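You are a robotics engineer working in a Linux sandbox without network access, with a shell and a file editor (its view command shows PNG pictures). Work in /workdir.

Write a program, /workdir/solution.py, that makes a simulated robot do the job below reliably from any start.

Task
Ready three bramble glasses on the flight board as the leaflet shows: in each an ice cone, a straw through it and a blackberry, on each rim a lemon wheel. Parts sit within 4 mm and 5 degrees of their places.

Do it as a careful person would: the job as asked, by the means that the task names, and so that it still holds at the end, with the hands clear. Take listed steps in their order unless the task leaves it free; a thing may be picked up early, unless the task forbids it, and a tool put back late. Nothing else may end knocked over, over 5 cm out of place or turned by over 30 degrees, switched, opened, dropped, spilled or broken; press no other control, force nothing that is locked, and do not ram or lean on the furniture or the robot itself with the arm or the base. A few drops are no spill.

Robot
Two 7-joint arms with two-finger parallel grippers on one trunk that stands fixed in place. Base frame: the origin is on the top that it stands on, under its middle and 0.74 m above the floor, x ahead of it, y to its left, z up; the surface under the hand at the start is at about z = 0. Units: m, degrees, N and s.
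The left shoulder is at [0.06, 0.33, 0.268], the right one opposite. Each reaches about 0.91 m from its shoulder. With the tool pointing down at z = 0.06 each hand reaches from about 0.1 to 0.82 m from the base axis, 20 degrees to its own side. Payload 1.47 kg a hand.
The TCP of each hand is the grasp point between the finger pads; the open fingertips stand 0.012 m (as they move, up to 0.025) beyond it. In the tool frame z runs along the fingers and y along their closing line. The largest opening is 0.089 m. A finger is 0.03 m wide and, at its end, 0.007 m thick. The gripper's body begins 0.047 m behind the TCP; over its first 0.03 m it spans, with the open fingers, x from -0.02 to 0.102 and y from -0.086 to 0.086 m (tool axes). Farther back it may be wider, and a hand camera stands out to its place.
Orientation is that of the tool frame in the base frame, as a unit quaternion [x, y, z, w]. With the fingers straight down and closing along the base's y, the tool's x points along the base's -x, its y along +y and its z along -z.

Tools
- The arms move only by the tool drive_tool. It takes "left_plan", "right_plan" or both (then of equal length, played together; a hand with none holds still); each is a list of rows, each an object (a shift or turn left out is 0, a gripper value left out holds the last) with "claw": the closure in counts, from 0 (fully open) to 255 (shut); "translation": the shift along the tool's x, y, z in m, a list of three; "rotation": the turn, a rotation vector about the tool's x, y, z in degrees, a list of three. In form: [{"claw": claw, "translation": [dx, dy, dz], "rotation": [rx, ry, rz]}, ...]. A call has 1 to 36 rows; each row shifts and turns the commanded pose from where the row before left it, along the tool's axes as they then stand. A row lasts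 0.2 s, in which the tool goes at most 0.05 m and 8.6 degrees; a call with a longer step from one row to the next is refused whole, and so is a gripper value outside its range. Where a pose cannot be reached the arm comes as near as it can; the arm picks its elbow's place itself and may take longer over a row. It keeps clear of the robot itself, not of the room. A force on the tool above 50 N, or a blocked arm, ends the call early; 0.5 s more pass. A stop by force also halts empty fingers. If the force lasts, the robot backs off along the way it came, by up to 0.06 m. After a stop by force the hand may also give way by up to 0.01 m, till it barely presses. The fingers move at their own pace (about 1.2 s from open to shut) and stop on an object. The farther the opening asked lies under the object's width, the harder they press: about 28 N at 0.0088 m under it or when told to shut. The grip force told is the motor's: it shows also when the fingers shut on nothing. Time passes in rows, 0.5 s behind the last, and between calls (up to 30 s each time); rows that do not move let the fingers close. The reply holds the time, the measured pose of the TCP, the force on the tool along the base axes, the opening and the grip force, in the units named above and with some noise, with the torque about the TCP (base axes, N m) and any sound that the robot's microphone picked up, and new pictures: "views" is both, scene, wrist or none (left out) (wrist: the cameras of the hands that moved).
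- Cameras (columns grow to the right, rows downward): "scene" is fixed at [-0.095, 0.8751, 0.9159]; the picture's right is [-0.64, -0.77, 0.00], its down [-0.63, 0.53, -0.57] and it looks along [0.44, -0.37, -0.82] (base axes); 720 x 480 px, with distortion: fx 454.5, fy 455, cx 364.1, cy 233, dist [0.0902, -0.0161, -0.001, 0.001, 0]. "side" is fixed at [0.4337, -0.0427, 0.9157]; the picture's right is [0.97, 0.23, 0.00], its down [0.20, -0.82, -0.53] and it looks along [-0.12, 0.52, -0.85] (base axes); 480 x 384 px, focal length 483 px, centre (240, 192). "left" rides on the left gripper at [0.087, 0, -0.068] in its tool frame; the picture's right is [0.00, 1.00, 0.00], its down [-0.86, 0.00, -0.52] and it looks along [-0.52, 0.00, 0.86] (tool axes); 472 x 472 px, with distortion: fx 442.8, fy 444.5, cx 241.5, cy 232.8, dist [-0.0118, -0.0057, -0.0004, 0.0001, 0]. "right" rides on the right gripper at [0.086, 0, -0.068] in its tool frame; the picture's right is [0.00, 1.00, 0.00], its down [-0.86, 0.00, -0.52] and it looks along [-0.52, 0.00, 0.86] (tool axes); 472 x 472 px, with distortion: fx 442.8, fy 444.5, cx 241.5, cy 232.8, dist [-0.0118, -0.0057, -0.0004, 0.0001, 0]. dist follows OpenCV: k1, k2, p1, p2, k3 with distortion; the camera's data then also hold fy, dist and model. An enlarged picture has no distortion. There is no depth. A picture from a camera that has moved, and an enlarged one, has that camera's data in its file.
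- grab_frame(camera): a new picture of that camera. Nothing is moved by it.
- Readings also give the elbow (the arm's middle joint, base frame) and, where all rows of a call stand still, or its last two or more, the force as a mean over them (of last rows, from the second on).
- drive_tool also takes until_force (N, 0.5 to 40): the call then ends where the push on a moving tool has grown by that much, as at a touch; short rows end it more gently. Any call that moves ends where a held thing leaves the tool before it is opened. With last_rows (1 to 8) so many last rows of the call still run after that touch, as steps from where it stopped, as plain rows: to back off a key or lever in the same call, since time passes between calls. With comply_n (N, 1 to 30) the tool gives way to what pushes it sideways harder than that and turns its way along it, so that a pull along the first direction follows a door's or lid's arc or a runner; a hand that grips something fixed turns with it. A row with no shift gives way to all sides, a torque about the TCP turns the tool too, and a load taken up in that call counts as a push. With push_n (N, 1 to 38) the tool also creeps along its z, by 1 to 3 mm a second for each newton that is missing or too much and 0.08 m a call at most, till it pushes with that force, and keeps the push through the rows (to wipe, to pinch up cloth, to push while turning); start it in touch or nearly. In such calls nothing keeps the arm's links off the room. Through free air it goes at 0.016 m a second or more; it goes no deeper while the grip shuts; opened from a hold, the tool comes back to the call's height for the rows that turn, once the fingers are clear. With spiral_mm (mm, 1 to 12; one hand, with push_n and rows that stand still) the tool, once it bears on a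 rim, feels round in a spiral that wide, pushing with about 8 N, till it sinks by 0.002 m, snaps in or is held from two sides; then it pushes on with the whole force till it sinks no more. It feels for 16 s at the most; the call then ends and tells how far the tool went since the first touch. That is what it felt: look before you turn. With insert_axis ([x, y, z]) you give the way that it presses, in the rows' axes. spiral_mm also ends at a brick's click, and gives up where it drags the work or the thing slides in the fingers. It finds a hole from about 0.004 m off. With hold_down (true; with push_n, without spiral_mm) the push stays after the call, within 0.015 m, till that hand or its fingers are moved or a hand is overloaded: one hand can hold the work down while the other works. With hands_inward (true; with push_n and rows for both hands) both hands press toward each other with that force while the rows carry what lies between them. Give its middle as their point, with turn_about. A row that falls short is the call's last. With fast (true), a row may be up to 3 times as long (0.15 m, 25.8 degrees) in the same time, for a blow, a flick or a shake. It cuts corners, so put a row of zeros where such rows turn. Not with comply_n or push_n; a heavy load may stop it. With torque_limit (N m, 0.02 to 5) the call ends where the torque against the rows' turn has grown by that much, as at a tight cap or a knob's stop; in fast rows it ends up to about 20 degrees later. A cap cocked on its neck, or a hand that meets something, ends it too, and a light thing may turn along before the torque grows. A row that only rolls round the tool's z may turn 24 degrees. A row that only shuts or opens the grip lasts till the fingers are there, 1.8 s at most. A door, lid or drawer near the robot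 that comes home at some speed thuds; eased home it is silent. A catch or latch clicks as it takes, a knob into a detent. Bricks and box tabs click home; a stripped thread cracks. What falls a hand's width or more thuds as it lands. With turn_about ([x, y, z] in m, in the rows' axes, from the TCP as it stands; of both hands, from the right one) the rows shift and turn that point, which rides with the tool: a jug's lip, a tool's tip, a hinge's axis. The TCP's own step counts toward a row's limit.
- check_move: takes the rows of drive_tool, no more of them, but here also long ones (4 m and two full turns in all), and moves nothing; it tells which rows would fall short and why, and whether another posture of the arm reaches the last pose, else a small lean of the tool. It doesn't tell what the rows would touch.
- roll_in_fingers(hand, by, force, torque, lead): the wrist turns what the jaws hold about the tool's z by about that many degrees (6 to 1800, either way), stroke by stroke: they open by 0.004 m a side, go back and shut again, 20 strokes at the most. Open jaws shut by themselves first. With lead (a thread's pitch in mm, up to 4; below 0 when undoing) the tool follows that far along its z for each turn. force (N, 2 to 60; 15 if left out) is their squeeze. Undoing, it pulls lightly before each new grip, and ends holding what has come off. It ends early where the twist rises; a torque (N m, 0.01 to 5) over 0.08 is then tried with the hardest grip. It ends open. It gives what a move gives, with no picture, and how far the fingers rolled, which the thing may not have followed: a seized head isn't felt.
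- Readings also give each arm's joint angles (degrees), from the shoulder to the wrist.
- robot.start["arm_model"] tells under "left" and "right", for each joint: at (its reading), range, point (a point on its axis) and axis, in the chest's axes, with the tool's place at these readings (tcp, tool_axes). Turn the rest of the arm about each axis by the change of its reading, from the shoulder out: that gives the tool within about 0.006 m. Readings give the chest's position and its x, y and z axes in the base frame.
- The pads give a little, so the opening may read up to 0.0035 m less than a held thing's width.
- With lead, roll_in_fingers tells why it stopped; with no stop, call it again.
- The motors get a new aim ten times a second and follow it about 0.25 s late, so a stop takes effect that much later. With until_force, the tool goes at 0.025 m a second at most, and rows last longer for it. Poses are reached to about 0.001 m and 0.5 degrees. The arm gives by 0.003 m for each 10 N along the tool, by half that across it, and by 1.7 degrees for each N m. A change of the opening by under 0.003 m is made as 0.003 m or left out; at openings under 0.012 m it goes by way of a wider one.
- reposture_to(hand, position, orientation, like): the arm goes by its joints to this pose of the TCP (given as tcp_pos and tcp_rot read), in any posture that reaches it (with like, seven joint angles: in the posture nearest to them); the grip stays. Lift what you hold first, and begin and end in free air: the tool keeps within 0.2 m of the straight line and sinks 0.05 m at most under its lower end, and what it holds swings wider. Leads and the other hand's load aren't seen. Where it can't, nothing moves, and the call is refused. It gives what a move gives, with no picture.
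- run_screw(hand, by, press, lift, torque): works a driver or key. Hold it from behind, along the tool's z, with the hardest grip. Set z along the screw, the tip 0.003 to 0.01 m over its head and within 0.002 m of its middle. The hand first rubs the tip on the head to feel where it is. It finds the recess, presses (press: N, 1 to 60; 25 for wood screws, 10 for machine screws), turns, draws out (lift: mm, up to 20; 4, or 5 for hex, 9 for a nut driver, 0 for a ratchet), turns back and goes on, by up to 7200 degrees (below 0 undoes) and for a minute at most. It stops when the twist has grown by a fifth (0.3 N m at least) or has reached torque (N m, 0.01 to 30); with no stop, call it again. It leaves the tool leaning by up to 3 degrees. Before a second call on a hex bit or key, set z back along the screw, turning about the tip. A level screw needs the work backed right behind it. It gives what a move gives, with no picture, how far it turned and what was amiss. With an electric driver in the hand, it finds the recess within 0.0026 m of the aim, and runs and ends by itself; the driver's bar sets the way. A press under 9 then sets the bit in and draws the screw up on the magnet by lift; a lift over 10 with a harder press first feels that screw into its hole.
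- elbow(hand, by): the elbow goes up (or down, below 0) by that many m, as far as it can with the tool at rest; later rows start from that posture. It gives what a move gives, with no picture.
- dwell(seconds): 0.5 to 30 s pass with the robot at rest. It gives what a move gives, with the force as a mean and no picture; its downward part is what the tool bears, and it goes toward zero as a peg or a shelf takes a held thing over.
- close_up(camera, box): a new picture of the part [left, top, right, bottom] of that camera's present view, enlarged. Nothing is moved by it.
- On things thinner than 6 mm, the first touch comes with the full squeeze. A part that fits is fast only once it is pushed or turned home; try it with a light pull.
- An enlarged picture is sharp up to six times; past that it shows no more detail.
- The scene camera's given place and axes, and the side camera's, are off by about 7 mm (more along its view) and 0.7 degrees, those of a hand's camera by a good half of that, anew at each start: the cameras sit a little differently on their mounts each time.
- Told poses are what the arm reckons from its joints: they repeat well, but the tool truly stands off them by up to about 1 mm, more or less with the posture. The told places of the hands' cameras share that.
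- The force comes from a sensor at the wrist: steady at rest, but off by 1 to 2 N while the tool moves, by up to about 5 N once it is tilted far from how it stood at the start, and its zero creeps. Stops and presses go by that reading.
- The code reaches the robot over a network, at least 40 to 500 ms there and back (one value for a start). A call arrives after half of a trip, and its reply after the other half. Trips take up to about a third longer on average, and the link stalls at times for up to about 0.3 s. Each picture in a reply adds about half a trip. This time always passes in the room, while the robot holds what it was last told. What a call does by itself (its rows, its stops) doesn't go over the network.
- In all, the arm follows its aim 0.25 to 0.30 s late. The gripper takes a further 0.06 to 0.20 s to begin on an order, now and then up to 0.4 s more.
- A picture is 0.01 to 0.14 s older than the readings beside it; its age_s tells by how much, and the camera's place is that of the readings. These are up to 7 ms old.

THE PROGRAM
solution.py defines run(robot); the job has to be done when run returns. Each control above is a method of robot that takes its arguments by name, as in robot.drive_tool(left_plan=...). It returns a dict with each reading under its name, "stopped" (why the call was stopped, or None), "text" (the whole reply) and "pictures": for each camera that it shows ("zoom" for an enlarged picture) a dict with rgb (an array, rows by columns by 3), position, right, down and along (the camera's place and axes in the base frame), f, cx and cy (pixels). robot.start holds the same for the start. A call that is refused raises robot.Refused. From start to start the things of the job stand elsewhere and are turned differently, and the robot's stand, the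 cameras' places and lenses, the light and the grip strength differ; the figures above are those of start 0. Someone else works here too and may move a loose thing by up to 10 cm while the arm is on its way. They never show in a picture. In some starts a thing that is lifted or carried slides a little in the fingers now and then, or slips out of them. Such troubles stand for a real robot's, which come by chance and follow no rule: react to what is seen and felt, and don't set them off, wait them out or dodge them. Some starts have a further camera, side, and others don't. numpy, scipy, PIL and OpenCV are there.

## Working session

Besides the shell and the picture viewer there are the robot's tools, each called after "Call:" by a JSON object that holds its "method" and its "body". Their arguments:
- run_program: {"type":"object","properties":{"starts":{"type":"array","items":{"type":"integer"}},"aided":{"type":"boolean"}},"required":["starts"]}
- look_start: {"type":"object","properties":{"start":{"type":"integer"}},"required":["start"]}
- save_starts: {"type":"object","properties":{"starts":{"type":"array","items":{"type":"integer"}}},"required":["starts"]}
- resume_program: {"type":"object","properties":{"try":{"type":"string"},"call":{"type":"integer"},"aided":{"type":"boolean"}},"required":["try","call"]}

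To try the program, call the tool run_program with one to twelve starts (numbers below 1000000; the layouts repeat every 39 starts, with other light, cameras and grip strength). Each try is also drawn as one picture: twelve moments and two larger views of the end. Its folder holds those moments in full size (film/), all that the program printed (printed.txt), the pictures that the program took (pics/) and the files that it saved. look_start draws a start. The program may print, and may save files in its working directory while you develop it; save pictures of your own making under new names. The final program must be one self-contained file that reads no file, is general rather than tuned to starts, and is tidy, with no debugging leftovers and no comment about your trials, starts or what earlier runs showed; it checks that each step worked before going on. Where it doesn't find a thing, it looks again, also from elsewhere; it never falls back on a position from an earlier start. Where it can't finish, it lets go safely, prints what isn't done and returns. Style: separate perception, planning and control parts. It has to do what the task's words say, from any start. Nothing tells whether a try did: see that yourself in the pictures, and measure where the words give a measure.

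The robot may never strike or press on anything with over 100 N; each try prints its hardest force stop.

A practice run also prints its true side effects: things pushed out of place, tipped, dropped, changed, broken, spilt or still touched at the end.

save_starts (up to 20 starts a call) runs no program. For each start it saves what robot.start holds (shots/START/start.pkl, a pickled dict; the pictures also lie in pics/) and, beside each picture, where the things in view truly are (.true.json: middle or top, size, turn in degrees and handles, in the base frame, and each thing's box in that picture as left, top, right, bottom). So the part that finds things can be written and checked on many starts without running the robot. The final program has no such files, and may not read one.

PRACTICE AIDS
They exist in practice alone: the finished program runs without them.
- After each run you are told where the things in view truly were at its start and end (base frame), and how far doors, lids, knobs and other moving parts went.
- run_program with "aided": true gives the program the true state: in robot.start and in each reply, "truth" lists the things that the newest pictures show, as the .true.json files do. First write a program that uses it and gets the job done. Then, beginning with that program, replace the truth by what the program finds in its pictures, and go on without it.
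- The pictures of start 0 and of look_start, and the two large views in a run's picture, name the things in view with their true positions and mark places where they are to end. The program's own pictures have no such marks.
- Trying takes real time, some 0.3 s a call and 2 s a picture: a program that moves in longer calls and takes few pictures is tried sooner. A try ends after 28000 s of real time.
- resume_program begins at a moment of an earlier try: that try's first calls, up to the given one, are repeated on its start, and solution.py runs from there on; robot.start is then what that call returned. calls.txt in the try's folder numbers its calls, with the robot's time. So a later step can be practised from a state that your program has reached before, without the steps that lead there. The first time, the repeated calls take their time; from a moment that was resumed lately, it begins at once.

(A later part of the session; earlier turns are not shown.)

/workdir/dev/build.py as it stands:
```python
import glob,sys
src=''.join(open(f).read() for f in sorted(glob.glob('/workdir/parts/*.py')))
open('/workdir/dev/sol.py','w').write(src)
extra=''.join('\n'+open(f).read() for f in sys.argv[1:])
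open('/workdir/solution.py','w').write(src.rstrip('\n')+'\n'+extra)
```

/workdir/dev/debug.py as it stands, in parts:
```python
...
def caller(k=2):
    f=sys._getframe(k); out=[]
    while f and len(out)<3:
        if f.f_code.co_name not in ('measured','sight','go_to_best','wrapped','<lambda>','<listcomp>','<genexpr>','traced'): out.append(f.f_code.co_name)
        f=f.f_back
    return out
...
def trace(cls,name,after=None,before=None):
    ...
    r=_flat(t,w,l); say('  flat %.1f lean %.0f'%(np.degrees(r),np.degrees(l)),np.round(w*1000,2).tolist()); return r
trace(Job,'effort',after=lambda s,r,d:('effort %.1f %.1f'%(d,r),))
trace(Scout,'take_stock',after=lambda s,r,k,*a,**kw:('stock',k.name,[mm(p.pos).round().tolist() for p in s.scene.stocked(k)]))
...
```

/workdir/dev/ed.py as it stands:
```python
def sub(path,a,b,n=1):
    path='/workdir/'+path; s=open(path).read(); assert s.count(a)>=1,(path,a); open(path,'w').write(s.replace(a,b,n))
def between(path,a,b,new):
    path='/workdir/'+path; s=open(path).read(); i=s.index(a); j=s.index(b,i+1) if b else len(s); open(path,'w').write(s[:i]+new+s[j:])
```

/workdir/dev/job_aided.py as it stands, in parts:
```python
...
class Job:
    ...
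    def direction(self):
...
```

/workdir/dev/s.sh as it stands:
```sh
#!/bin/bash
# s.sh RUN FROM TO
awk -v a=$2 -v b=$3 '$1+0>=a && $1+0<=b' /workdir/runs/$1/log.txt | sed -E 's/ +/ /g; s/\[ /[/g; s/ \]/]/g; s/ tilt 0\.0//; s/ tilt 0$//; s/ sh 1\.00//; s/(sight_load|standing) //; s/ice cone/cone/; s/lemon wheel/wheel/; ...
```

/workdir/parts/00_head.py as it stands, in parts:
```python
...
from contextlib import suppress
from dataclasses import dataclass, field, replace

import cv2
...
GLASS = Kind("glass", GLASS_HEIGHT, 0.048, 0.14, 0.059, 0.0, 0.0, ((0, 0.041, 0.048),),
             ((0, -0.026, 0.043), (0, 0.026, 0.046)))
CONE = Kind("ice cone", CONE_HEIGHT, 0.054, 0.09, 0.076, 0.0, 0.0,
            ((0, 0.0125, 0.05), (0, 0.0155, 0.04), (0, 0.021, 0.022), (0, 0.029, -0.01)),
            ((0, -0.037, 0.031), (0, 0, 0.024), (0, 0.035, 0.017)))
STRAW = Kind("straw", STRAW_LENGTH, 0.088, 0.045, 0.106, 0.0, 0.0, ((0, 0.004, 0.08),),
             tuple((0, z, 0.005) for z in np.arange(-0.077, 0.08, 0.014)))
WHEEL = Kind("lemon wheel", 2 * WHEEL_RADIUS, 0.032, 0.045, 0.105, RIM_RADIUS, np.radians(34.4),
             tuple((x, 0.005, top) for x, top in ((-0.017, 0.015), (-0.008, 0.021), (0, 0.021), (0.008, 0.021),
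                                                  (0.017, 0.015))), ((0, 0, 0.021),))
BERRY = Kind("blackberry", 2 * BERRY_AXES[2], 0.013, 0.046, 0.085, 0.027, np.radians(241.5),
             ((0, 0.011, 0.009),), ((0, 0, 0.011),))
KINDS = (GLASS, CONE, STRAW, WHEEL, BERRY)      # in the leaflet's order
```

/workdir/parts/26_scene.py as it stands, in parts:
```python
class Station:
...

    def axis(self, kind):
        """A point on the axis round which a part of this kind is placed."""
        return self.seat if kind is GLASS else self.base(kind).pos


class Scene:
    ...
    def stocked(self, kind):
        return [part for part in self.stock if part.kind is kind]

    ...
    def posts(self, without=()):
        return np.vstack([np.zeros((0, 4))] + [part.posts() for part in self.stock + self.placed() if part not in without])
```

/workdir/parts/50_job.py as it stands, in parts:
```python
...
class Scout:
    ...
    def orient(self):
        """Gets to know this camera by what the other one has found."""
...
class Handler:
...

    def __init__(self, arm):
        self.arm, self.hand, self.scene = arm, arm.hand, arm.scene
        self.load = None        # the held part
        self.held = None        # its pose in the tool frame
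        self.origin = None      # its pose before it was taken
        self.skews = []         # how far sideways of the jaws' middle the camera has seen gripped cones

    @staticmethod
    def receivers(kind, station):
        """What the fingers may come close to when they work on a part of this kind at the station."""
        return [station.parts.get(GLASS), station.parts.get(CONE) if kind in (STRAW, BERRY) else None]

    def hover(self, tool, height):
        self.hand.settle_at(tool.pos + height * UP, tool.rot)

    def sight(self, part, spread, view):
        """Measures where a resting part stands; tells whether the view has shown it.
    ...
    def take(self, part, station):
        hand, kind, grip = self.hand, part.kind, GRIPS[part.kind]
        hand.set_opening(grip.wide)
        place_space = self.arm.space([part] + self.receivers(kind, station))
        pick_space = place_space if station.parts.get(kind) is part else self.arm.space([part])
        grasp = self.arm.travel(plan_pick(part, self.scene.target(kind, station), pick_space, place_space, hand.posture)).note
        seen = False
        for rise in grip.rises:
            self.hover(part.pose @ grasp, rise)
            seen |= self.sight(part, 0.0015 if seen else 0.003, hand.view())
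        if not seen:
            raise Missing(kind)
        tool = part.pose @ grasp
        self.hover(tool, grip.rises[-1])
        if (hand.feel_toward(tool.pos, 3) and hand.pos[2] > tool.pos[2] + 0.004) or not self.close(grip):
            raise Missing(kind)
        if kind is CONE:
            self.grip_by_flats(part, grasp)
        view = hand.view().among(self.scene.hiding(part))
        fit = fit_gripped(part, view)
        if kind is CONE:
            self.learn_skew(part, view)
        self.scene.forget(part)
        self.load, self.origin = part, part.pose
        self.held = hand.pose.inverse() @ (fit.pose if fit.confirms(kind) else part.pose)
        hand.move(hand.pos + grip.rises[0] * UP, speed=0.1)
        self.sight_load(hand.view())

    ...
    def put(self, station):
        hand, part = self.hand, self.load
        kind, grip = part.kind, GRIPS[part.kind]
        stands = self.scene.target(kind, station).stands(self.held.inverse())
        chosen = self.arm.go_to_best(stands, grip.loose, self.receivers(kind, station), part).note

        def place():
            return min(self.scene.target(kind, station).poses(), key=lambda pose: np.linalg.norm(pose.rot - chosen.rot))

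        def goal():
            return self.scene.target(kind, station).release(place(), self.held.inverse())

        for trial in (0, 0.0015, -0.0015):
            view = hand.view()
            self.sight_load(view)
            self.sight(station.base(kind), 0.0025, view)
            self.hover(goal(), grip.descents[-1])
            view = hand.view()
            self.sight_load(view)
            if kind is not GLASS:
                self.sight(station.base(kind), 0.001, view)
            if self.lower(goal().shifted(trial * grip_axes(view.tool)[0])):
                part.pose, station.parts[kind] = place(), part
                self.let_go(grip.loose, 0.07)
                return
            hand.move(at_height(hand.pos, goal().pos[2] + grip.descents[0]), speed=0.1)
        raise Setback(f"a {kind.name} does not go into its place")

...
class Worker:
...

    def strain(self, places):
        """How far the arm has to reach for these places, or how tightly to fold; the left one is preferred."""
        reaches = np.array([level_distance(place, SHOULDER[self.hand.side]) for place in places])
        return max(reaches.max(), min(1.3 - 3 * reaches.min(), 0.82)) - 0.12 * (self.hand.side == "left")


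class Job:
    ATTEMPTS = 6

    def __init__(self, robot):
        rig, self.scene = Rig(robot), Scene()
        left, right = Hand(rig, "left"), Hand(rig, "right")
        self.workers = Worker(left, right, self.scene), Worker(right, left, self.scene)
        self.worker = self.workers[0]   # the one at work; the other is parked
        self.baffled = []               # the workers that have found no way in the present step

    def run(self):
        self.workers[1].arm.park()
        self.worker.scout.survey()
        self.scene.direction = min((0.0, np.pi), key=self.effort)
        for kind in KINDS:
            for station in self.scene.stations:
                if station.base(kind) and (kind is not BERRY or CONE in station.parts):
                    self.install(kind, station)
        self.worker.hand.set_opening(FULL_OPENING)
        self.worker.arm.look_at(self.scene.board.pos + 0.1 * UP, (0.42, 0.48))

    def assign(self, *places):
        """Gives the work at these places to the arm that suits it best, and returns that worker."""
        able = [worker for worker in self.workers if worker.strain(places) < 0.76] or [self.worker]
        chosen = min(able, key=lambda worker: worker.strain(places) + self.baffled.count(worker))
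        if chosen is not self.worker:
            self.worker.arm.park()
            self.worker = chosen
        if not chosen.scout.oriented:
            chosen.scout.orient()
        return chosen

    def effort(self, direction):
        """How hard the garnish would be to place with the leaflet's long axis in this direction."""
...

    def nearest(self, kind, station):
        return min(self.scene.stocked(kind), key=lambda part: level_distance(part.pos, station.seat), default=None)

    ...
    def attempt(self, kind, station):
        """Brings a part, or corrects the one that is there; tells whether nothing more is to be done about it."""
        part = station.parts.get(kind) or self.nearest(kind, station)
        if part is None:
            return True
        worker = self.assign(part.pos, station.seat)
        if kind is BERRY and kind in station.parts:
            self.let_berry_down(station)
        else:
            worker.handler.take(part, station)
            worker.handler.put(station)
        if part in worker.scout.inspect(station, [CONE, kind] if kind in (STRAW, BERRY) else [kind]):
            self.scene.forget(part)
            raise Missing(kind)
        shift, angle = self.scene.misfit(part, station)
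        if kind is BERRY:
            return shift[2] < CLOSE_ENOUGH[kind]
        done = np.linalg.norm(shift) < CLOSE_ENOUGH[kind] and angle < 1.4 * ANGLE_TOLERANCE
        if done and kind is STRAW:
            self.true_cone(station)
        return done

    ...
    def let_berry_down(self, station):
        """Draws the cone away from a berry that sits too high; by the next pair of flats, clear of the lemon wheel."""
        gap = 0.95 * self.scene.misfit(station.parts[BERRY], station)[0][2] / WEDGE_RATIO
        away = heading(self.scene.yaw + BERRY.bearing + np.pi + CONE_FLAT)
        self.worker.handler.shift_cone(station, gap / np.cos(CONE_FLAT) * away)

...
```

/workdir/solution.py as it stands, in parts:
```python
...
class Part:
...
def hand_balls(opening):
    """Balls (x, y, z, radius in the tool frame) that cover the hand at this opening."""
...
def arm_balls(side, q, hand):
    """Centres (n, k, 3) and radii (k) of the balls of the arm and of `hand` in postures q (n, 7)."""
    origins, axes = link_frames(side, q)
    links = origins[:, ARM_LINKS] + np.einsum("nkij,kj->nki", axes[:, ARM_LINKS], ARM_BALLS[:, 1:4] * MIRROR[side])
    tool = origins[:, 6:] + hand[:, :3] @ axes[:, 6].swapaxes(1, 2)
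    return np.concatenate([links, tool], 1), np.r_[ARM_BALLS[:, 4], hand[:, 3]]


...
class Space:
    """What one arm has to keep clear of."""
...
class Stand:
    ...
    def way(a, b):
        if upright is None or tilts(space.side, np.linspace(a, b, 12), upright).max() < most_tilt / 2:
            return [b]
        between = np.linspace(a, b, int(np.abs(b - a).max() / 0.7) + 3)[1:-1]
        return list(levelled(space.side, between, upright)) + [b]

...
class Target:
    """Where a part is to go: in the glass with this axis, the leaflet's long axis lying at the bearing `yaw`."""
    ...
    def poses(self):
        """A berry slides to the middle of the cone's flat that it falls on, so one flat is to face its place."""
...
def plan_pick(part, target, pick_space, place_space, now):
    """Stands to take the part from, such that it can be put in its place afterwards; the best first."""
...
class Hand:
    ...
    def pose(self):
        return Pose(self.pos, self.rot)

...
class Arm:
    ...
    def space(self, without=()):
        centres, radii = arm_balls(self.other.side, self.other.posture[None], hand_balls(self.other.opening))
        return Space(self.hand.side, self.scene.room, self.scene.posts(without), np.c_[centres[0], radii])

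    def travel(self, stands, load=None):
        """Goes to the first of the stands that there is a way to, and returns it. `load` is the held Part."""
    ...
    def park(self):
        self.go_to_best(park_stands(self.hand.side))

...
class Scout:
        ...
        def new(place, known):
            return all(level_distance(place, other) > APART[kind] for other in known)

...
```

```bash
cd /workdir && python3 - <<'P'
import sys; sys.path.insert(0,'dev')
from ed import *
J='parts/50_job.py'
between(J,"    def strain(self","class Job:",'''    def effort(self, part, target, pick_posts, place_posts):
        """How hard it would be to bring the part to its target, with the other arm out of the way."""
        spaces = (Space(self.hand.side, self.arm.scene.room, posts, np.zeros((0, 4))) for posts in (pick_posts, place_posts))
        options = plan_pick(part, target, *spaces, np.radians([0, -20, 0, 110, 0, 90, 0]))
        return options[0].cost if options else 30


''')
sub(J,"    ATTEMPTS = 6\n","    ATTEMPTS = 6\n    EASY, CHANGE = 2.5, 1.0     # efforts: of a step that is not worth a change of arms, and of such a change\n")
between(J,"    def assign(self","    def nearest(",'''    def assign(self, effort):
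        """Gives the next work to the arm for which `effort` is least, and returns that worker."""
        def cost(worker):
            return effort(worker) + 10 * self.baffled.count(worker)

        other, present = self.workers[self.worker is self.workers[0]], cost(self.worker)
        if present > self.EASY and cost(other) + self.CHANGE < min(present, 29):
            self.worker.arm.park()
            self.worker = other
        if not self.worker.scout.oriented:
            self.worker.scout.orient()
        return self.worker

    def garnish_effort(self, direction):
        """How hard the garnish would be to place with the leaflet's long axis in this direction."""
        scene = self.scene
        total, yaw = 0.0, scene.board.pose.yaw + direction
        for kind, station in product((WHEEL, BERRY), scene.stations):
            part = self.nearest(kind, station)
            if part is None:
                continue
            built = [Part(k, Target(k, s.seat, yaw).poses()[0]).posts() for s in scene.stations
                     for k in KINDS[:KINDS.index(kind)] if s is not station or k not in (GLASS, CONE)]
            posts = np.vstack(built + [p.posts() for p in scene.stocked(WHEEL) + scene.stocked(BERRY) if p is not part])
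            total += min(worker.effort(part, Target(kind, station.seat, yaw), posts, posts) for worker in self.workers)
        return total

''')
sub(J,"key=self.effort)","key=self.garnish_effort)")
sub(J,'''        worker = self.assign(part.pos, station.seat)
        if kind is BERRY and kind in station.parts:
            self.let_berry_down(station)
        else:
            worker.handler.take(part, station)
            worker.handler.put(station)
        if part in worker.scout''','''        if kind is BERRY and kind in station.parts:
            self.let_berry_down(station)
        else:
            target, posts = self.scene.target(kind, station), self.scene.obstacles(part, station)
            handler = self.assign(lambda worker: worker.effort(part, target, *posts)).handler
            handler.take(part, station)
            handler.put(station)
        if part in self.worker.scout''')
between(J,"    @staticmethod\n    def receivers","    def hover(",'')
sub(J,'''        place_space = self.arm.space([part] + self.receivers(kind, station))
        pick_space = place_space if station.parts.get(kind) is part else self.arm.space([part])
        grasp = self.arm.travel(plan_pick(part, self.scene.target(kind, station), pick_space, place_space, hand.posture)).note
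''','''        spaces = (replace(self.arm.space(), posts=posts) for posts in self.scene.obstacles(part, station))
        grasp = self.arm.travel(plan_pick(part, self.scene.target(kind, station), *spaces, hand.posture)).note
''')
sub(J,"self.receivers(kind, station), part)","station.receivers(kind), part)")
S='parts/26_scene.py'
sub(S,'''    def axis(self, kind):''','''    def receivers(self, kind):
        """What the fingers may come close to when they work on a part of this kind here."""
        return [self.parts.get(GLASS), self.parts.get(CONE) if kind in (STRAW, BERRY) else None]

    def axis(self, kind):''')
sub(S,'''if part not in without])
''','''if part not in without])

    def obstacles(self, part, station):
        """The posts to keep clear of in taking the part, and those in putting it in its place at the station."""
        placing = self.posts([part] + station.receivers(part.kind))
        return placing if station.parts.get(part.kind) is part else self.posts([part]), placing
''')
sub('parts/00_head.py',"from dataclasses import dataclass, field, replace\n","from dataclasses import dataclass, replace\nfrom itertools import product\n")
sub('dev/debug.py',"trace(Job,'effort'","trace(Worker,'effort',after=lambda s,r,p,*a:('  eff',s.hand.side,'%.1f'%r) if caller(3)[0] in ('cost',) else ('',))\ntrace(Job,'garnish_effort'")
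P
grep -n "field(" parts/*.py; python3 dev/build.py dev/debug.py; python3 -c "
import sys; sys.path.insert(0,'dev'); import ast; ast.parse(open('solution.py').read())"
```

```text
(no output)
```

Call:
{"method": "run_program", "body": {"starts": [26,6,34,17], "aided": true}}

```text
start 26: the program ran to its end; ended at 1113 s after 970 calls; force stops 0; side effects: none; picture: runs/050_start26/film.png
truly, at the start (base frame, m): flight board middle [0.208, 0.095, 0.009], turned 119.0 degrees; serving glass middle [0.468, 0.408, 0.048], turned 141.0 degrees; ice cone middle [0.291, -0.201, 0.054], turned -90.0 degrees; purple straw middle [0.293, -0.305, 0.088], turned -121.0 degrees; garnish blackberry middle [0.411, -0.009, 0.013], turned 22.0 degrees; lemon wheel middle [0.394, 0.165, 0.032], turned -3.0 degrees; serving glass middle [0.411, 0.268, 0.048], turned -49.0 degrees; ice cone middle [0.381, -0.201, 0.054], turned -20.0 degrees; purple straw middle [0.332, -0.328, 0.088], turned -121.0 degrees; garnish blackberry middle [0.436, -0.048, 0.013], turned 31.0 degrees; lemon wheel middle [0.392, 0.121, 0.032], turned -3.0 degrees; serving glass middle [0.215, 0.411, 0.048], turned 116.0 degrees; ice cone middle [0.471, -0.202, 0.054], turned 50.0 degrees; purple straw middle [0.371, -0.352, 0.088], turned -121.0 degrees; garnish blackberry middle [0.46, -0.087, 0.013], turned 40.0 degrees; lemon wheel middle [0.389, 0.076, 0.032], turned -3.0 degrees
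truly, at the end (base frame, m): flight board middle [0.208, 0.095, 0.009], turned 119.0 degrees; serving glass middle [0.263, -0.002, 0.059], turned 125.0 degrees; ice cone middle [0.156, 0.192, 0.076], turned 76.0 degrees; purple straw middle [0.154, 0.192, 0.106], turned 27.0 degrees; garnish blackberry middle [0.128, 0.191, 0.084], turned 89.0 degrees; lemon wheel middle [0.191, 0.174, 0.105], turned -26.0 degrees; serving glass middle [0.209, 0.094, 0.059], turned -49.0 degrees; ice cone middle [0.209, 0.095, 0.076], turned 16.0 degrees; purple straw middle [0.208, 0.095, 0.106], turned -17.0 degrees; garnish blackberry middle [0.182, 0.092, 0.081], turned 96.0 degrees; lemon wheel middle [0.297, -0.02, 0.105], turned -26.0 degrees; serving glass middle [0.156, 0.191, 0.059], turned 55.0 degrees; ice cone middle [0.262, -0.001, 0.076], turned 45.0 degrees; purple straw middle [0.261, -0.002, 0.106], turned -33.0 degrees; garnish blackberry middle [0.236, -0.001, 0.084], turned 91.0 degrees; lemon wheel middle [0.244, 0.077, 0.105], turned -26.0 degrees

start 6: the program ran to its end; ended at 1023 s after 894 calls; force stops 0; side effects: none; picture: runs/050_start6/film.png
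truly, at the start (base frame, m): flight board middle [0.157, 0.562, 0.009], turned 41.0 degrees; serving glass middle [0.156, 0.815, 0.048], turned 8.0 degrees; ice cone middle [0.236, 0.334, 0.054], turned -94.0 degrees; purple straw middle [0.172, 0.169, 0.088], turned -76.0 degrees; garnish blackberry middle [0.381, 0.549, 0.013], turned 1.0 degrees; lemon wheel middle [0.447, 0.722, 0.032], turned 1.0 degrees; serving glass middle [0.424, 0.821, 0.048], turned -43.0 degrees; ice cone middle [0.325, 0.327, 0.054], turned -24.0 degrees; purple straw middle [0.215, 0.181, 0.088], turned -76.0 degrees; garnish blackberry middle [0.39, 0.504, 0.013], turned 10.0 degrees; lemon wheel middle [0.447, 0.677, 0.032], turned 1.0 degrees; serving glass middle [0.4, 0.946, 0.048], turned 18.0 degrees; ice cone middle [0.415, 0.32, 0.054], turned 46.0 degrees; purple straw middle [0.259, 0.192, 0.088], turned -76.0 degrees; garnish blackberry middle [0.399, 0.459, 0.013], turned 19.0 degrees; lemon wheel middle [0.448, 0.632, 0.032], turned 1.0 degrees
truly, at the end (base frame, m): flight board middle [0.157, 0.562, 0.009], turned 41.0 degrees; serving glass middle [0.074, 0.49, 0.059], turned 11.0 degrees; ice cone middle [0.073, 0.491, 0.076], turned -33.0 degrees; purple straw middle [0.073, 0.489, 0.106], turned -23.0 degrees; garnish blackberry middle [0.079, 0.464, 0.083], turned 12.0 degrees; lemon wheel middle [0.251, 0.672, 0.105], turned -106.0 degrees; serving glass middle [0.158, 0.563, 0.059], turned -59.0 degrees; ice cone middle [0.158, 0.562, 0.076], turned 27.0 degrees; purple straw middle [0.241, 0.633, 0.106], turned -4.0 degrees; garnish blackberry middle [0.164, 0.536, 0.086], turned 16.0 degrees; lemon wheel middle [0.168, 0.601, 0.105], turned 75.0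 degrees; serving glass middle [0.242, 0.634, 0.059], turned -14.0 degrees; ice cone middle [0.241, 0.634, 0.076], turned 87.0 degrees; purple straw middle [0.159, 0.561, 0.106], turned -4.0 degrees; garnish blackberry middle [0.248, 0.608, 0.082], turned 18.0 degrees; lemon wheel middle [0.084, 0.529, 0.105], turned -106.0 degrees

start 34: the program ran to its end; ended at 1327 s after 1019 calls; force stops 0; side effects: pressed on wallx- with the arm or base; picture: runs/050_start34/film.png
truly, at the start (base frame, m): flight board middle [0.149, 0.166, 0.009], turned 2.0 degrees; serving glass middle [0.174, 0.021, 0.048], turned 62.0 degrees; ice cone middle [0.144, -0.175, 0.054], turned -87.0 degrees; purple straw middle [0.308, -0.32, 0.088], turned -72.0 degrees; garnish blackberry middle [0.419, 0.061, 0.013], turned 1.0 degrees; lemon wheel middle [0.449, 0.235, 0.032], turned 0.0 degrees; serving glass middle [0.333, 0.319, 0.048], turned 42.0 degrees; ice cone middle [0.234, -0.17, 0.054], turned -17.0 degrees; purple straw middle [0.35, -0.306, 0.088], turned -72.0 degrees; garnish blackberry middle [0.427, 0.016, 0.013], turned 10.0 degrees; lemon wheel middle [0.449, 0.19, 0.032], turned 0.0 degrees; serving glass middle [0.296, 0.459, 0.048], turned 39.0 degrees; ice cone middle [0.323, -0.164, 0.054], turned 53.0 degrees; purple straw middle [0.393, -0.292, 0.088], turned -72.0 degrees; garnish blackberry middle [0.436, -0.029, 0.013], turned 19.0 degrees; lemon wheel middle [0.449, 0.145, 0.032], turned 0.0 degrees
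truly, at the end (base frame, m): flight board middle [0.149, 0.166, 0.009], turned 2.0 degrees; serving glass middle [0.041, 0.162, 0.059], turned -52.0 degrees; ice cone middle [0.04, 0.163, 0.076], turned 176.0 degrees; purple straw middle [0.04, 0.162, 0.106], turned 100.0 degrees; garnish blackberry middle [0.031, 0.138, 0.082], turned -20.0 degrees; lemon wheel middle [0.449, 0.235, 0.032], turned -1.0 degrees; serving glass middle [0.15, 0.165, 0.059], turned 37.0 degrees; ice cone middle [0.149, 0.166, 0.076], turned 110.0 degrees; purple straw middle [0.15, 0.165, 0.106], turned -126.0 degrees; garnish blackberry middle [0.138, 0.142, 0.083], turned -20.0 degrees; lemon wheel middle [0.288, 0.193, 0.105], turned 37.0 degrees; serving glass middle [0.257, 0.17, 0.059], turned -48.0 degrees; ice cone middle [0.257, 0.17, 0.076], turned 79.0 degrees; purple straw middle [0.257, 0.169, 0.106], turned 33.0 degrees; garnish blackberry middle [0.246, 0.146, 0.086], turned -25.0 degrees; lemon wheel middle [0.182, 0.188, 0.105], turned 37.0 degrees

start 17: the program ran to its end; ended at 1506 s after 1078 calls; force stops 0; side effects: none; picture: runs/050_start17/film.png
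truly, at the start (base frame, m): flight board middle [0.214, 0.549, 0.009], turned 23.0 degrees; serving glass middle [0.265, 0.783, 0.048], turned 107.0 degrees; ice cone middle [0.284, 0.284, 0.054], turned -87.0 degrees; purple straw middle [0.245, 0.13, 0.088], turned -72.0 degrees; garnish blackberry middle [0.461, 0.491, 0.013], turned -6.0 degrees; lemon wheel middle [0.447, 0.662, 0.032], turned 6.0 degrees; serving glass middle [0.468, 0.771, 0.048], turned -139.0 degrees; ice cone middle [0.374, 0.289, 0.054], turned -17.0 degrees; purple straw middle [0.288, 0.144, 0.088], turned -72.0 degrees; garnish blackberry middle [0.464, 0.445, 0.013], turned 3.0 degrees; lemon wheel middle [0.452, 0.617, 0.032], turned 6.0 degrees; serving glass middle [0.505, 0.897, 0.048], turned 98.0 degrees; ice cone middle [0.464, 0.294, 0.054], turned 53.0 degrees; purple straw middle [0.331, 0.158, 0.088], turned -72.0 degrees; garnish blackberry middle [0.467, 0.4, 0.013], turned 12.0 degrees; lemon wheel middle [0.457, 0.572, 0.032], turned 6.0 degrees
truly, at the end (base frame, m): flight board middle [0.214, 0.549, 0.009], turned 23.0 degrees; serving glass middle [0.112, 0.506, 0.059], turned 12.0 degrees; ice cone middle [0.112, 0.505, 0.076], turned 9.0 degrees; purple straw middle [0.112, 0.504, 0.106], turned -7.0 degrees; garnish blackberry middle [0.109, 0.479, 0.089], turned -1.0 degrees; lemon wheel middle [0.336, 0.627, 0.105], turned 57.0 degrees; serving glass middle [0.214, 0.551, 0.059], turned -131.0 degrees; ice cone middle [0.213, 0.55, 0.076], turned 8.0 degrees; purple straw middle [0.315, 0.592, 0.106], turned -20.0 degrees; garnish blackberry middle [0.209, 0.524, 0.086], turned -7.0 degrees; lemon wheel middle [0.234, 0.584, 0.105], turned 57.0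 degrees; serving glass middle [0.315, 0.593, 0.059], turned 65.0 degrees; ice cone middle [0.314, 0.594, 0.076], turned 99.0 degrees; purple straw middle [0.213, 0.55, 0.106], turned -7.0 degrees; garnish blackberry middle [0.313, 0.567, 0.083], turned 174.0 degrees; lemon wheel middle [0.133, 0.539, 0.105], turned 57.0 degrees
```

```bash
cd /workdir && dev/l.sh 050; cat runs/050_start34/printed.txt | tail -5
```

```text
## 050_start17
306 ice cone 1: <345 DROPPED drive_tool stopped in row 7 (left hand): the held t > <345 take Dropped the part has slipped out of the fingers> <351 TRUE ice cone ['[112 503 76] 0', '[213 548 76] 0', '[464 294 54] 0', '[463 294 54] 0', '[481 281 54] 0']>
411 straw -1: redo[0.5 0.2 -1.] 0 ice cone [0. -0.9 -0.8] 0 redo[-1. -0.6 -0.6] 1 ice cone [0.2 -0.2 -1.] 0
510 straw 0: redo[0.2 1.8 -0.7] 1 ice cone [-1. -0.2 -0.7] 0
587 straw 1: redo[-0.4 -1.2 -0.5] 0 ice cone [0.1 0.3 -0.2] 0
end t=1504 cpu 71
FINAL blackberry [-1 0 4] 44/5 [-2 2 1] 18/-1 [0 2 -2] 18/-0
## 050_start26
376 straw 1: redo[0. 0.8 -0.9] 0 ice cone [0.4 -0. -0.8] 0
490 straw -1: redo[-0.2 -0.6 -0.9] 0 ice cone [0.1 -0.2 -0.7] 0
end t=1113 cpu 77
FINAL blackberry [0 0 -1] 26/-2 [1 -3 -4] 26/5 [2 0 -1] 19/0
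## 050_start34
195 ice cone -1: <259 !! drive_tool stopped in row 13 (left hand): the arm was blo> <261 !! reposture_to stopped (left hand): the arm was blocked; th> <264 !! reposture_to stopped (left hand): the arm was blocked (up>
479 straw 1: redo[1.4 0.7 -0.5] 1 ice cone [-0.2 0.4 0.3] 0
544 lemon wheel -1: <550 take NoWay the arm finds no way there> <552 TRUE lemon wheel ['[449 235 32] 0', '[449 190 32] 0', '[449 145 32] 0']> <577 put NoWay the arm finds no way there> <586 TRUE lemon wheel ['[449 235 32] 0', '[449 190 32] 0', '[449 145 32] 0', '[448 145 122] 0', '[448 145 121] 0']> <588 take NoWay the arm finds no way there> <590 TRUE lemon wheel ['[449 235 32] 0', '[449 190 32] 0', '[449 145 32] 0', '[448 145 122] 0', '[448 145 121] 0']> <612 put NoWay the arm finds no way there> ...6 more
end t=1326 cpu 120
FINAL lemon wheel [111 2 0] 3/1 [1 -2 0] 3/1 [-3 0 0] 3/1
FINAL blackberry [4 0 -3] 37/7 [1 0 -2] 46/7 [-1 0 1] 18/2
## 050_start6
380 straw -1: redo[-1.3 0.3 -0.8] 0 ice cone [0.4 -0.3 -0.4] 0
487 straw 1: redo[1. -0.9 -0.6] 1 ice cone [-0.2 -0.1 -0.3] 0
end t=1023 cpu 75
FINAL blackberry [-1 0 -2] 25/-0 [1 0 1] 28/4 [2 0 -3] 35/6
```

```bash
cd /workdir && for r in 17 26 34 6; do echo "# $r"; awk '/== blackberry/{on=1} on' runs/050_start$r/log.txt | grep -E "==|MISFIT|SHIFT|inspect freely black|feel|FINAL (gl|ice|bl)" | sed -E 's/ +/ /g; s/\[ /[/g; s/ \]/]/g; s/v[0-9]+ inspect freely blackberry q ([0-9.]+) sh [0-9.]+ moved \[[^]]*\] tilt [0-9.]+/  est/; s/ tilt [0-9]+ yaw.*//; s/skews.*//; s/ice cone/cone/; s/blackberry/b/; s/(feel (True|False)) \[[^]]*\] \[[^]]*\]/\1/; s/^ *[0-9]+ //' | tr '\n' ';' | sed 's/==/\n/g; s/FINAL gl/\nFINAL gl/'; echo; done
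```

```text
# 17

 b -1 t=1060;feel False lean 30;feel False lean 45;  est ERR [-0.6 0.5 -3.3];MISFIT cone [0.1 -1.1 -0.1] 0 b [-0.7 0.1 2.2] 15 ;
 b 0 t=1197;feel False lean -30;feel False lean -0;  est ERR [0.3 0.5 -2.3];MISFIT cone [-1. -0.5 -0.9] 0 b [-1.9 0.2 -0.5] 30 ;
 b 1 t=1266;feel False lean 0;feel False lean -15;  est ERR [-0.3 -0.4 -2.2];MISFIT cone [-0.1 -1.2 -0.8] 0 b [0.4 0.7 3.7] 15 ;SHIFT [-0.4 0.8 0.] ;feel False lean -0;  est ERR [-0.7 0.2 -2.3];MISFIT cone [-0.7 0.2 -0.8] 0 b [0.2 1. -3.3] 15 ;
FINAL glass [-1 0 0] 0 [0 2 0] 0 [0 1 0] 0;FINAL cone [-1 -1 0] 0 [-1 1 0] 0 [-1 2 0] 0;FINAL b [-1 0 4] 44/5 [-2 2 1] 18/-1 [0 2 -2] 18/-0;
# 26

 b 1 t=775;feel False lean 30;feel False lean 45;  est ERR [0.9 -0.3 -1.5];MISFIT cone [-1.8 -0.1 -0.5] 0 b [-0.2 -1.5 5.9] 15 ;SHIFT [1.3 0.8 0.] ;feel False lean -0;  est ERR [1.3 -0.5 -0.3];MISFIT cone [-0.2 0.9 -0.4] 0 b [0.2 -0.5 -1.7] 15 ;
 b 0 t=904;feel False lean 0;feel False lean -15;  est ERR [0.8 0.5 -1.];MISFIT cone [-1.6 0.2 -0.4] 0 b [0.8 -2.4 7.1] 15 ;SHIFT [1.5 0.9 0.] ;feel False lean -0;  est ERR [1.1 0.7 1.];MISFIT cone [0.4 1.3 -0.4] 0 b [1.2 -1.1 -3.1] 15 ;
 b -1 t=1033;feel False lean -0;feel False lean -15;  est ERR [0.7 -0.2 -0.6];MISFIT cone [-1.4 0.2 -0.6] 0 b [0.6 1.2 3.6] 15 ;SHIFT [0.8 0.5 0.] ;feel False lean 0;  est ERR [1. -0.1 0.2];MISFIT cone [-0.3 0.7 -0.5] 0 b [0.9 1.3 -1.] 15 ;
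FINAL glass [1 0 0] 0 [1 -1 0] 0 [2 -1 0] 0;FINAL cone [1 1 0] 0 [1 0 0] 0 [1 0 0] 0;FINAL b [0 0 -1] 26/-2 [1 -3 -4] 26/5 [2 0 -1] 19/0;
# 34

 b -1 t=986;feel False lean 0;feel False lean -15;  est ERR [1.1 0.8 0.];MISFIT cone [-0.3 -1.6 -0.3] 0 b [-0.8 1.5 10.2] 15 ;SHIFT [-0.2 2.5 0.] ;feel False lean -30;  est ERR [0.2 0.1 -1.5];MISFIT cone [-0.1 0.8 -0.4] 0 b [2.2 -0.1 -4.3] 15 ;
 b 0 t=1119;feel False lean 0;feel False lean -15;  est ERR [0.5 0.8 0.];MISFIT cone [-0.8 -1.9 0.5] 0 b [0.3 0.4 9.1] 15 ;SHIFT [-0.2 2.3 0.] ;feel False lean 0;  est ERR [0.4 0.4 1.1];MISFIT cone [-0.8 0.3 0.5] 0 b [-0.1 1.2 -0.9] 15 ;
 b 1 t=1233;feel False lean -0;feel False lean 15;  est ERR [0.1 0.1 -2.1];MISFIT cone [-0.7 -1.2 -0.5] 0 b [0.4 -0.3 4.4] 15 ;SHIFT [-0.1 1.1 0.] ;feel False lean 0;  est ERR [0. 0. -0.1];MISFIT cone [-0.7 -0.1 -0.1] 0 b [0.4 -0.1 0.4] 15 ;
FINAL glass [2 0 0] 0 [1 -1 0] 0 [-2 0 0] 0;FINAL cone [1 1 0] 0 [0 0 0] 0 [-2 0 0] 0;FINAL b [4 0 -3] 37/7 [1 0 -2] 46/7 [-1 0 1] 18/2;
# 6

 b -1 t=791;feel False lean 30;feel False lean 45;  est ERR [-0.5 2.1 0.8];MISFIT cone [0.9 -2.3 0.8] 0 b [0.1 0.1 10.3] 15 ;SHIFT [-1.7 1.9 0.] ;feel False lean -15;  est ERR [-0.5 1.8 0.1];MISFIT cone [-0.8 -0.3 0.6] 0 b [0.1 0.5 -0.9] 15 ;
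 b 0 t=870;feel False lean -30;feel False lean -0;  est ERR [-0.4 0.3 -0.];MISFIT cone [1.2 -1.7 0.1] 0 b [0. -1. 6.2] 30 ;SHIFT [-1. 1.2 0.] ;feel False lean -0;  est ERR [-0.4 1.9 -1.5];MISFIT cone [0.2 -0.8 0.1] 0 b [0.2 0.8 -0.1] 30 ;
 b 1 t=945;feel False lean -0;feel False lean 15;  est ERR [0.7 -0.2 -0.1];MISFIT cone [0.3 -1.8 -0.1] 0 b [0.5 -1.1 5.8] 15 ;SHIFT [-1. 1.1 0.] ;feel False lean -0;  est ERR [-1.2 1.9 0.6];MISFIT cone [-0.6 -0.5 0.1] 0 b [-0.1 0.8 -2.1] 15 ;
FINAL glass [0 0 0] 0 [1 1 0] 0 [2 0 0] 0;FINAL cone [-1 1 0] 0 [1 0 0] 0 [1 0 0] 0;FINAL b [-1 0 -2] 25/-0 [1 0 1] 28/4 [2 0 -3] 35/6;
```

```bash
cd /workdir && dev/s.sh 050_start34 240 270 260 | grep -v "held\| v[0-9]"; sed -n '255,266p' runs/050_start34/calls.txt | cut -c1-200; grep room runs/050_start34/log.txt
```

```text
 250 feel True [-0.2 -0.7 5.6] [-1.3 0.8 -0.4] lean 30
 257 refusal reposture_to reposture_to was refused: it found no way there; nothing moved ['reposture', 'hop', 'travel']
 259 !! drive_tool stopped in row 13 (left hand): the arm was blocked (upper arm on something outside); the commanded pose is now the measured one [] [39.1 88.3 500.8]
 259 SETBACK in travel Setback the left hand was stopped: stopped in row 13 (left hand): the arm was blocked (upper arm on something outside); the commanded pose is now the measured one
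 261 !! reposture_to stopped (left hand): the arm was blocked; the commanded pose is now the measured one [] [69.3 104.4 424.]
 261 SETBACK in travel Setback the left arm was stopped: stopped (left hand): the arm was blocked; the commanded pose is now the measured one
 264 !! reposture_to stopped (left hand): the arm was blocked (upper arm on something outside); the commanded pose is now the measured one [] [46.4 149.1 306.]
 264 SETBACK in travel Setback the left arm was stopped: stopped (left hand): the arm was blocked (upper arm on something outside); the commanded pose is now the measured one
 264 MISFIT cone [0.5 0.2 -0.2] 0 
 264 == cone 0 t=372
 264 eff left 1.1
255 354.8 s drive_tool
256 358.0 s reposture_to
257 360.0 s reposture_to
258 360.3 s check_move
259 364.4 s drive_tool
260 365.8 s reposture_to
261 368.8 s reposture_to
262 370.5 s reposture_to
263 370.7 s grab_frame
264 372.0 s reposture_to
265 373.7 s drive_tool
266 376.0 s reposture_to
  68 room 0.54 0.66 -0.38 mount [ 3.5 -3.9 -2.7  5.1 -1.5  0.9]
```

```bash
cd /workdir && cp solution.py /tmp/keep.py && cat > dev/exp12.py <<'P'
def run(robot):
    q=np.radians(robot.start['left_joint angles']); print(np.degrees(q), robot.start['left_elbow'], robot.start['text'][:300])
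    c,r=arm_balls('left',q[None],hand_balls(.05)); i=np.argmin(c[0,:,0]-r); print(i,c[0,i]*1000,r[i],(c[0,i,0]-r[i]))
P
python3 dev/build.py dev/exp12.py; python3 - <<'P'
from PIL import Image
M=Image.new('RGB',(1440,960))
for i,s in enumerate((34,12,22,26)): M.paste(Image.open(f'/workdir/shots/{s}/pics/000_scene.png').convert('RGB').resize((720,480)),(i%2*720,i//2*480))
M.resize((1200,800)).save('/workdir/pics/m1.png')
P
```

```text
(no output)
```

Call:
{"method": "resume_program", "body": {"try": "050_start34", "call": 259, "aided": true}}

```text
start 34: the program ran to its end; ended at 363 s after 0 calls; force stops 0; side effects: none; picture: runs/051_start34/film.png
truly, at the start (base frame, m): flight board middle [0.149, 0.166, 0.009], turned 2.0 degrees; serving glass middle [0.174, 0.021, 0.048], turned 62.0 degrees; ice cone middle [0.144, -0.175, 0.054], turned -87.0 degrees; purple straw middle [0.308, -0.32, 0.088], turned -72.0 degrees; garnish blackberry middle [0.419, 0.061, 0.013], turned 1.0 degrees; lemon wheel middle [0.449, 0.235, 0.032], turned 0.0 degrees; serving glass middle [0.333, 0.319, 0.048], turned 42.0 degrees; ice cone middle [0.234, -0.17, 0.054], turned -17.0 degrees; purple straw middle [0.35, -0.306, 0.088], turned -72.0 degrees; garnish blackberry middle [0.427, 0.016, 0.013], turned 10.0 degrees; lemon wheel middle [0.449, 0.19, 0.032], turned 0.0 degrees; serving glass middle [0.296, 0.459, 0.048], turned 39.0 degrees; ice cone middle [0.323, -0.164, 0.054], turned 53.0 degrees; purple straw middle [0.393, -0.292, 0.088], turned -72.0 degrees; garnish blackberry middle [0.436, -0.029, 0.013], turned 19.0 degrees; lemon wheel middle [0.449, 0.145, 0.032], turned 0.0 degrees
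truly, at the end (base frame, m): flight board middle [0.149, 0.166, 0.009], turned 2.0 degrees; serving glass middle [0.041, 0.162, 0.059], turned -52.0 degrees; ice cone middle [0.04, 0.16, 0.076], turned 176.0 degrees; purple straw middle [0.308, -0.32, 0.088], turned -72.0 degrees; garnish blackberry middle [0.419, 0.061, 0.013], turned 1.0 degrees; lemon wheel middle [0.449, 0.235, 0.032], turned 0.0 degrees; serving glass middle [0.15, 0.165, 0.059], turned 37.0 degrees; ice cone middle [0.234, -0.17, 0.054], turned -17.0 degrees; purple straw middle [0.35, -0.306, 0.088], turned -72.0 degrees; garnish blackberry middle [0.427, 0.016, 0.013], turned 10.0 degrees; lemon wheel middle [0.449, 0.19, 0.032], turned 0.0 degrees; serving glass middle [0.257, 0.17, 0.059], turned -48.0 degrees; ice cone middle [0.323, -0.164, 0.054], turned 53.0 degrees; purple straw middle [0.393, -0.292, 0.088], turned -72.0 degrees; garnish blackberry middle [0.436, -0.029, 0.013], turned 19.0 degrees; lemon wheel middle [0.449, 0.145, 0.032], turned 0.0 degrees
[131.  -52.8 -13.7 113.7 -14.8  99.4  42.9] [0.2019, 0.475, 0.4861] clock: 363.4
left_tcp_pos: [0.0388, 0.0897, 0.502]
left_tcp_rot: [0.793, -0.588, 0.048, 0.153]
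left_wrist_force: [0.4, -1.0, -1.1]
left_moment: [0.11, 0.08, -0.04]
left_opening: 0.0365
left_finger_force: 0.0
left_joint angles: [131.0, -52.8, -13.7, 113.7, -14.8, 99.4, 42.9]
left_elbow: [0.2019, 0.47
28 [-18.41598799  88.31911277 565.15490731] 0.011 -0.02941598798629595
```

View /workdir/pics/m1.png

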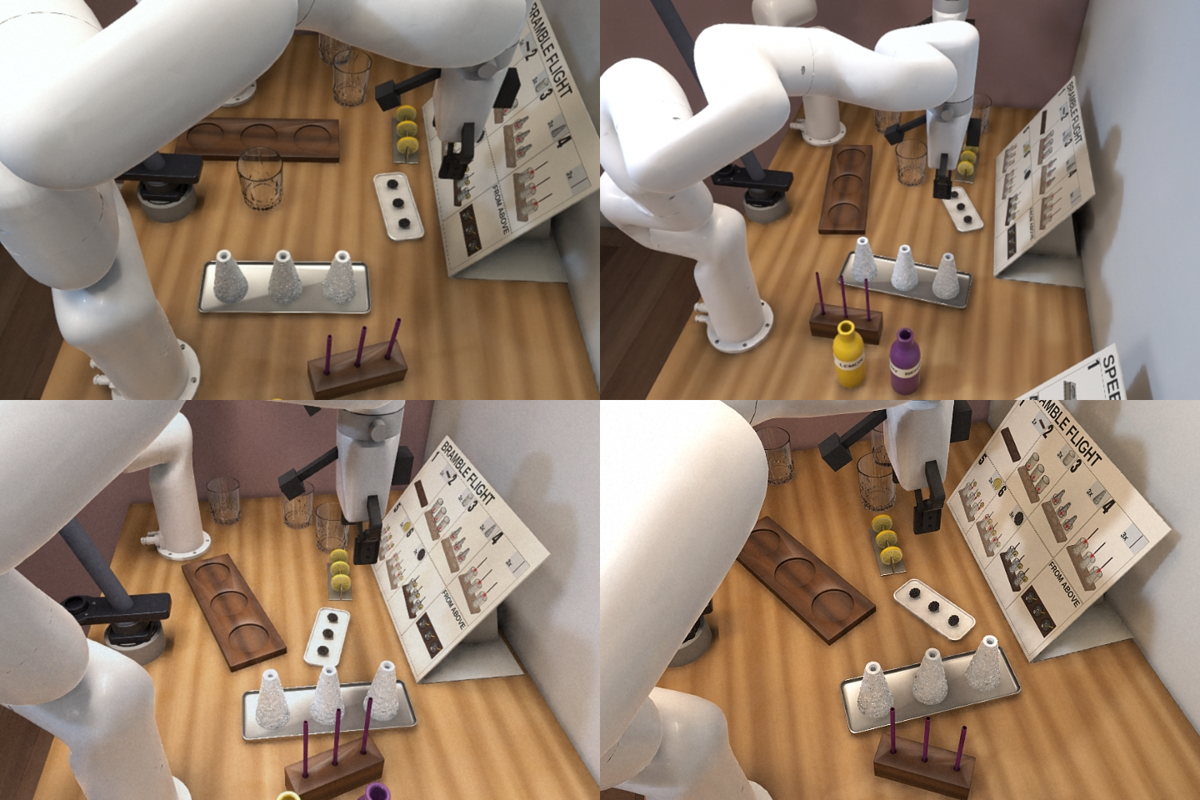

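```bash
cd /workdir && grep -c refusal runs/049*/log.txt runs/050*/log.txt | tr '\n' ' '; dev/s.sh 050_start34 544 660 170 | grep -v "held\| v[0-9]\|TRUE\|closed\|feel" | head -40; grep -h "effort" runs/050_start34/log.txt; for r in 050_start17 050_start26 050_start34 050_start6 049_start4 049_start11; do grep -E "MISFIT glass|FINAL glass" runs/$r/log.txt | sed -E 's/.*(MISFIT|FINAL) glass//; s/ +/ /g' | tr '\n' ' '; echo; done
```

```text
runs/049_start11/log.txt:0 runs/049_start15/log.txt:0 runs/049_start26/log.txt:0 runs/049_start4/log.txt:0 runs/050_start17/log.txt:0 runs/050_start26/log.txt:0 runs/050_start34/log.txt:1 runs/050_start6/log.txt:0  544 MISFIT straw [1.4 0.7 -0.5] 1 cone [-0.2 0.4 0.3] 0 
 544 == wheel -1 t=711
 544 eff left 6.5
 544 eff right 3.5
 545 travel cost 3.4 park
 545 park left [332.5 456.4 368.1]
 545 SETBACK in travel NoWay the arm finds no way there
 545 SETBACK in travel NoWay the arm finds no way there
 545 SETBACK in travel NoWay the arm finds no way there
 548 travel cost 3.5 look_round_board
 549 SETBACK in travel NoWay the arm finds no way there
 549 SETBACK in travel NoWay the arm finds no way there
 549 SETBACK in travel NoWay the arm finds no way there
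 549 ORIENT right [1. -0. -3.2 -0.6 -10.5 -0.2]
 550 SETBACK in travel NoWay the arm finds no way there
 550 SETBACK in take NoWay the arm finds no way there
 552 eff right 3.5
 552 eff left 6.5
 555 park right [136.7 -619.8 367.2]
 559 travel cost 6.8 take
 577 SETBACK in travel NoWay the arm finds no way there
 577 SETBACK in put NoWay the arm finds no way there
 586 eff left 6.5
 586 eff right 3.6
 587 travel cost 3.2 park
 587 park left [332. 457.6 367.7]
 588 SETBACK in travel NoWay the arm finds no way there
 588 SETBACK in take NoWay the arm finds no way there
 590 eff right 3.6
 590 eff left 6.5
 591 park right [137.5 -620.3 367.7]
 594 travel cost 6.6 take
 612 SETBACK in travel NoWay the arm finds no way there
 612 SETBACK in put NoWay the arm finds no way there
 619 eff left 6.5
 619 eff right 3.5
 620 travel cost 3.2 park
 620 park left [331.6 456.5 368.3]
 621 SETBACK in travel NoWay the arm finds no way there
 621 SETBACK in take NoWay the arm finds no way there
  68 effort 0.0 19.4
  68 effort 3.1 20.4
 [ 0.3 -1. -1.1] 0   [ 0.6 1.6 -0.6] 0   [ 1.8 0.9 -0.1] 0   [-1 0 0] 0 [0 2 0] 0 [0 1 0] 0 
 [ 2.1 -0.4 0.3] 0   [ 1. -1.7 0.2] 0   [ 1.1 -2.4 0.3] 0   [1 0 0] 0 [ 1 -1 0] 0 [ 2 -1 0] 0 
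 [0.9 0.7 0.4] 0   [ 0.9 -0.7 0.7] 0   [-0.7 -1.2 0.2] 0   [2 0 0] 0 [ 1 -1 0] 0 [-2 0 0] 0 
 [-0.2 0.9 -0.4] 0   [ 1.6 1.4 -0.6] 0   [2.7 1.7 0. ] 0   [0 0 0] 0 [1 1 0] 0 [2 0 0] 0 
 [-0.2 2.3 0.4] 0   [-1. 1.2 0.1] 0   [ 2.4 0.6 -0.1] 0   [0 1 0] 0 [-2 1 0] 0 [1 0 0] 0 
 [1.2 0.7 0.7] 0   [ 0.5 -0.5 0.5] 0   [-0.3 0.6 0.7] 0   [2 0 0] 0 [0 0 0] 0 [-1 1 0] 0 
```

```bash
cd /workdir && cat dev/state.py; tail -n 3 runs/050_start17/calls.txt runs/050_start26/calls.txt runs/050_start6/calls.txt; cat dev/exp11.py | head -20
```

```text
# usage: state.py RUN CALL  -> dev/st.py (scene at that call, from the truth seen so far)
from data import *
import re,pprint
run,n=sys.argv[1],int(sys.argv[2])
R=load(run); cam=Camera(); cam.wood=R[-1]['wood']; cam.mount=R[-1]['mount']
room=Room(); room.measure([view(r,cam) for r in R if 'find_wall' in r['tag'] or 'sweep' in r['tag']][:14])
log=open(f'/workdir/runs/{run}/log.txt').read()
room.wall_y,room.back_x,room.clutter_y=map(float,re.search(r'room (\S+) (\S+) (\S+)',log).groups())
E=pickle.load(open(f'/workdir/runs/{run}/end.pkl','rb'))
T={}
for r in R:
    if r['n']>n: break
    for t in r['truth']:
        if t['name'] in NAMES and t['centre'][2]<NAMES[t['name']].final_height+.012:
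            L=T.setdefault(t['name'],[]); L[:]=[o for o in L if level_distance(o['centre'],t['centre'])>.015]+[t]
parts=[]
for name,L in T.items():
    k=NAMES[name]; on=[t for t in L if min(level_distance(t['centre'],E['board'][0]+i*SEAT_PITCH*heading(E['board'][1])) for i in(-1,0,1))<.045]
    off=[t for t in L if t not in on]
    parts+=[(k.name,t['centre'],t['yaw']) for t in on+(off[len(on)-3:] if len(on)<3 else [])]
S=dict(mount=cam.mount.tolist(),wood=cam.wood.tolist(),room=(room.wall_y,room.back_x,room.clutter_y,room.free_x.round(3).tolist()),board=(E['board'][0].tolist(),E['board'][1]),direction=E['direction'],parts=parts)
open('/workdir/dev/st.py','w').write('STATE='+repr(S)+'''
def restore(robot):
    j=Job(robot); s=j.scene; S=STATE; c=j.hand.camera; c.mount,c.wood=np.array(S['mount']),np.array(S['wood'])
    r=s.room; r.wall_y,r.back_x,r.clutter_y,f=S['room']; r.free_x=np.array(f)
    s.set_board(Part(BOARD,standing(*S['board']))); s.direction=S['direction']
    for name,c,yaw in S['parts']:
        k=[k for k in KINDS if k.name==name][0]; p=Part(k,standing(c,np.radians(yaw)))
        st=min(s.stations,key=lambda st:level_distance(st.seat,c))
        if level_distance(st.seat,c)<.045: st.parts[k]=p
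        else: s.stock.append(p)
    return j
''')
print(len(parts),'parts')
==> runs/050_start17/calls.txt <==
1076 1503.2 s drive_tool
1077 1504.9 s reposture_to
1078 1505.2 s grab_frame

==> runs/050_start26/calls.txt <==
968 1111.6 s reposture_to
969 1113.1 s reposture_to
970 1113.2 s grab_frame

==> runs/050_start6/calls.txt <==
892 1020.8 s drive_tool
893 1023.2 s reposture_to
894 1023.2 s grab_frame
def _run(robot):
    j=Job(robot); h=j.hand; s=j.scene; Z=[]
    j.spare_arm.travel([Stand(None, [], posture=PARKED)]); V=j.scout.find_wall()+j.scout.sweep(); learn_wood(h.camera,V); s.room.measure(V)
    T={}
    for r in REC:
        for t in r['truth']:
            if t['name'] in NAMES and t['name']!='flight board': T[tuple(t['centre'])]=t
    s.stock=[Part(NAMES[t['name']],standing(t['centre'],np.radians(t['yaw']))) for t in T.values()]
    s.room.clutter_y=min(p.pos[1] for p in s.stock)-.06
    h.set_opening(.05)
    for cone,grip in zip(s.stocked(CONE),(GRIPS[CONE],CONE_TIP,GRIPS[CONE])):
        st=j.arm.go_to_best(pick_stands(cone,0),without=[cone]); g=grasp_of(grip,bearing(st.note.rot[:,0]),0); yaw0=cone.pose.yaw
        j.handler.hover(cone.pose@g,.035); j.handler.sight(cone,.002,h.view()); h.move((cone.pose@g).pos); out=[]
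        for a in np.radians(np.arange(-15,30,2.5)):
            t=cone.pose@standing((0,0,0),a)@g
            h.drive([{'claw':h.claw(.034)}]+h.rows_through([(t.pos,t.rot)],.05)+[{}]); h.set_opening(0); o=h.opening; z=h.pos[2]-t.pos[2]; h.drive([{},{}])
            out.append('%d:%.2f/%.2f(%.1f)'%(round(np.degrees(bearing(h.rot[:,1])-yaw0)%30),(o+.344*z)*1000,(h.opening+.344*z)*1000,z*1000))
        h.set_opening(.05); h.move(h.pos+.08*UP); v=h.view()
        print(*out,[(t['yaw'],np.degrees(yaw0).round()) for t in v.truth if t['name']=='ice cone' and level_distance(t['centre'],cone.pos)<.01],G['clock'])
```

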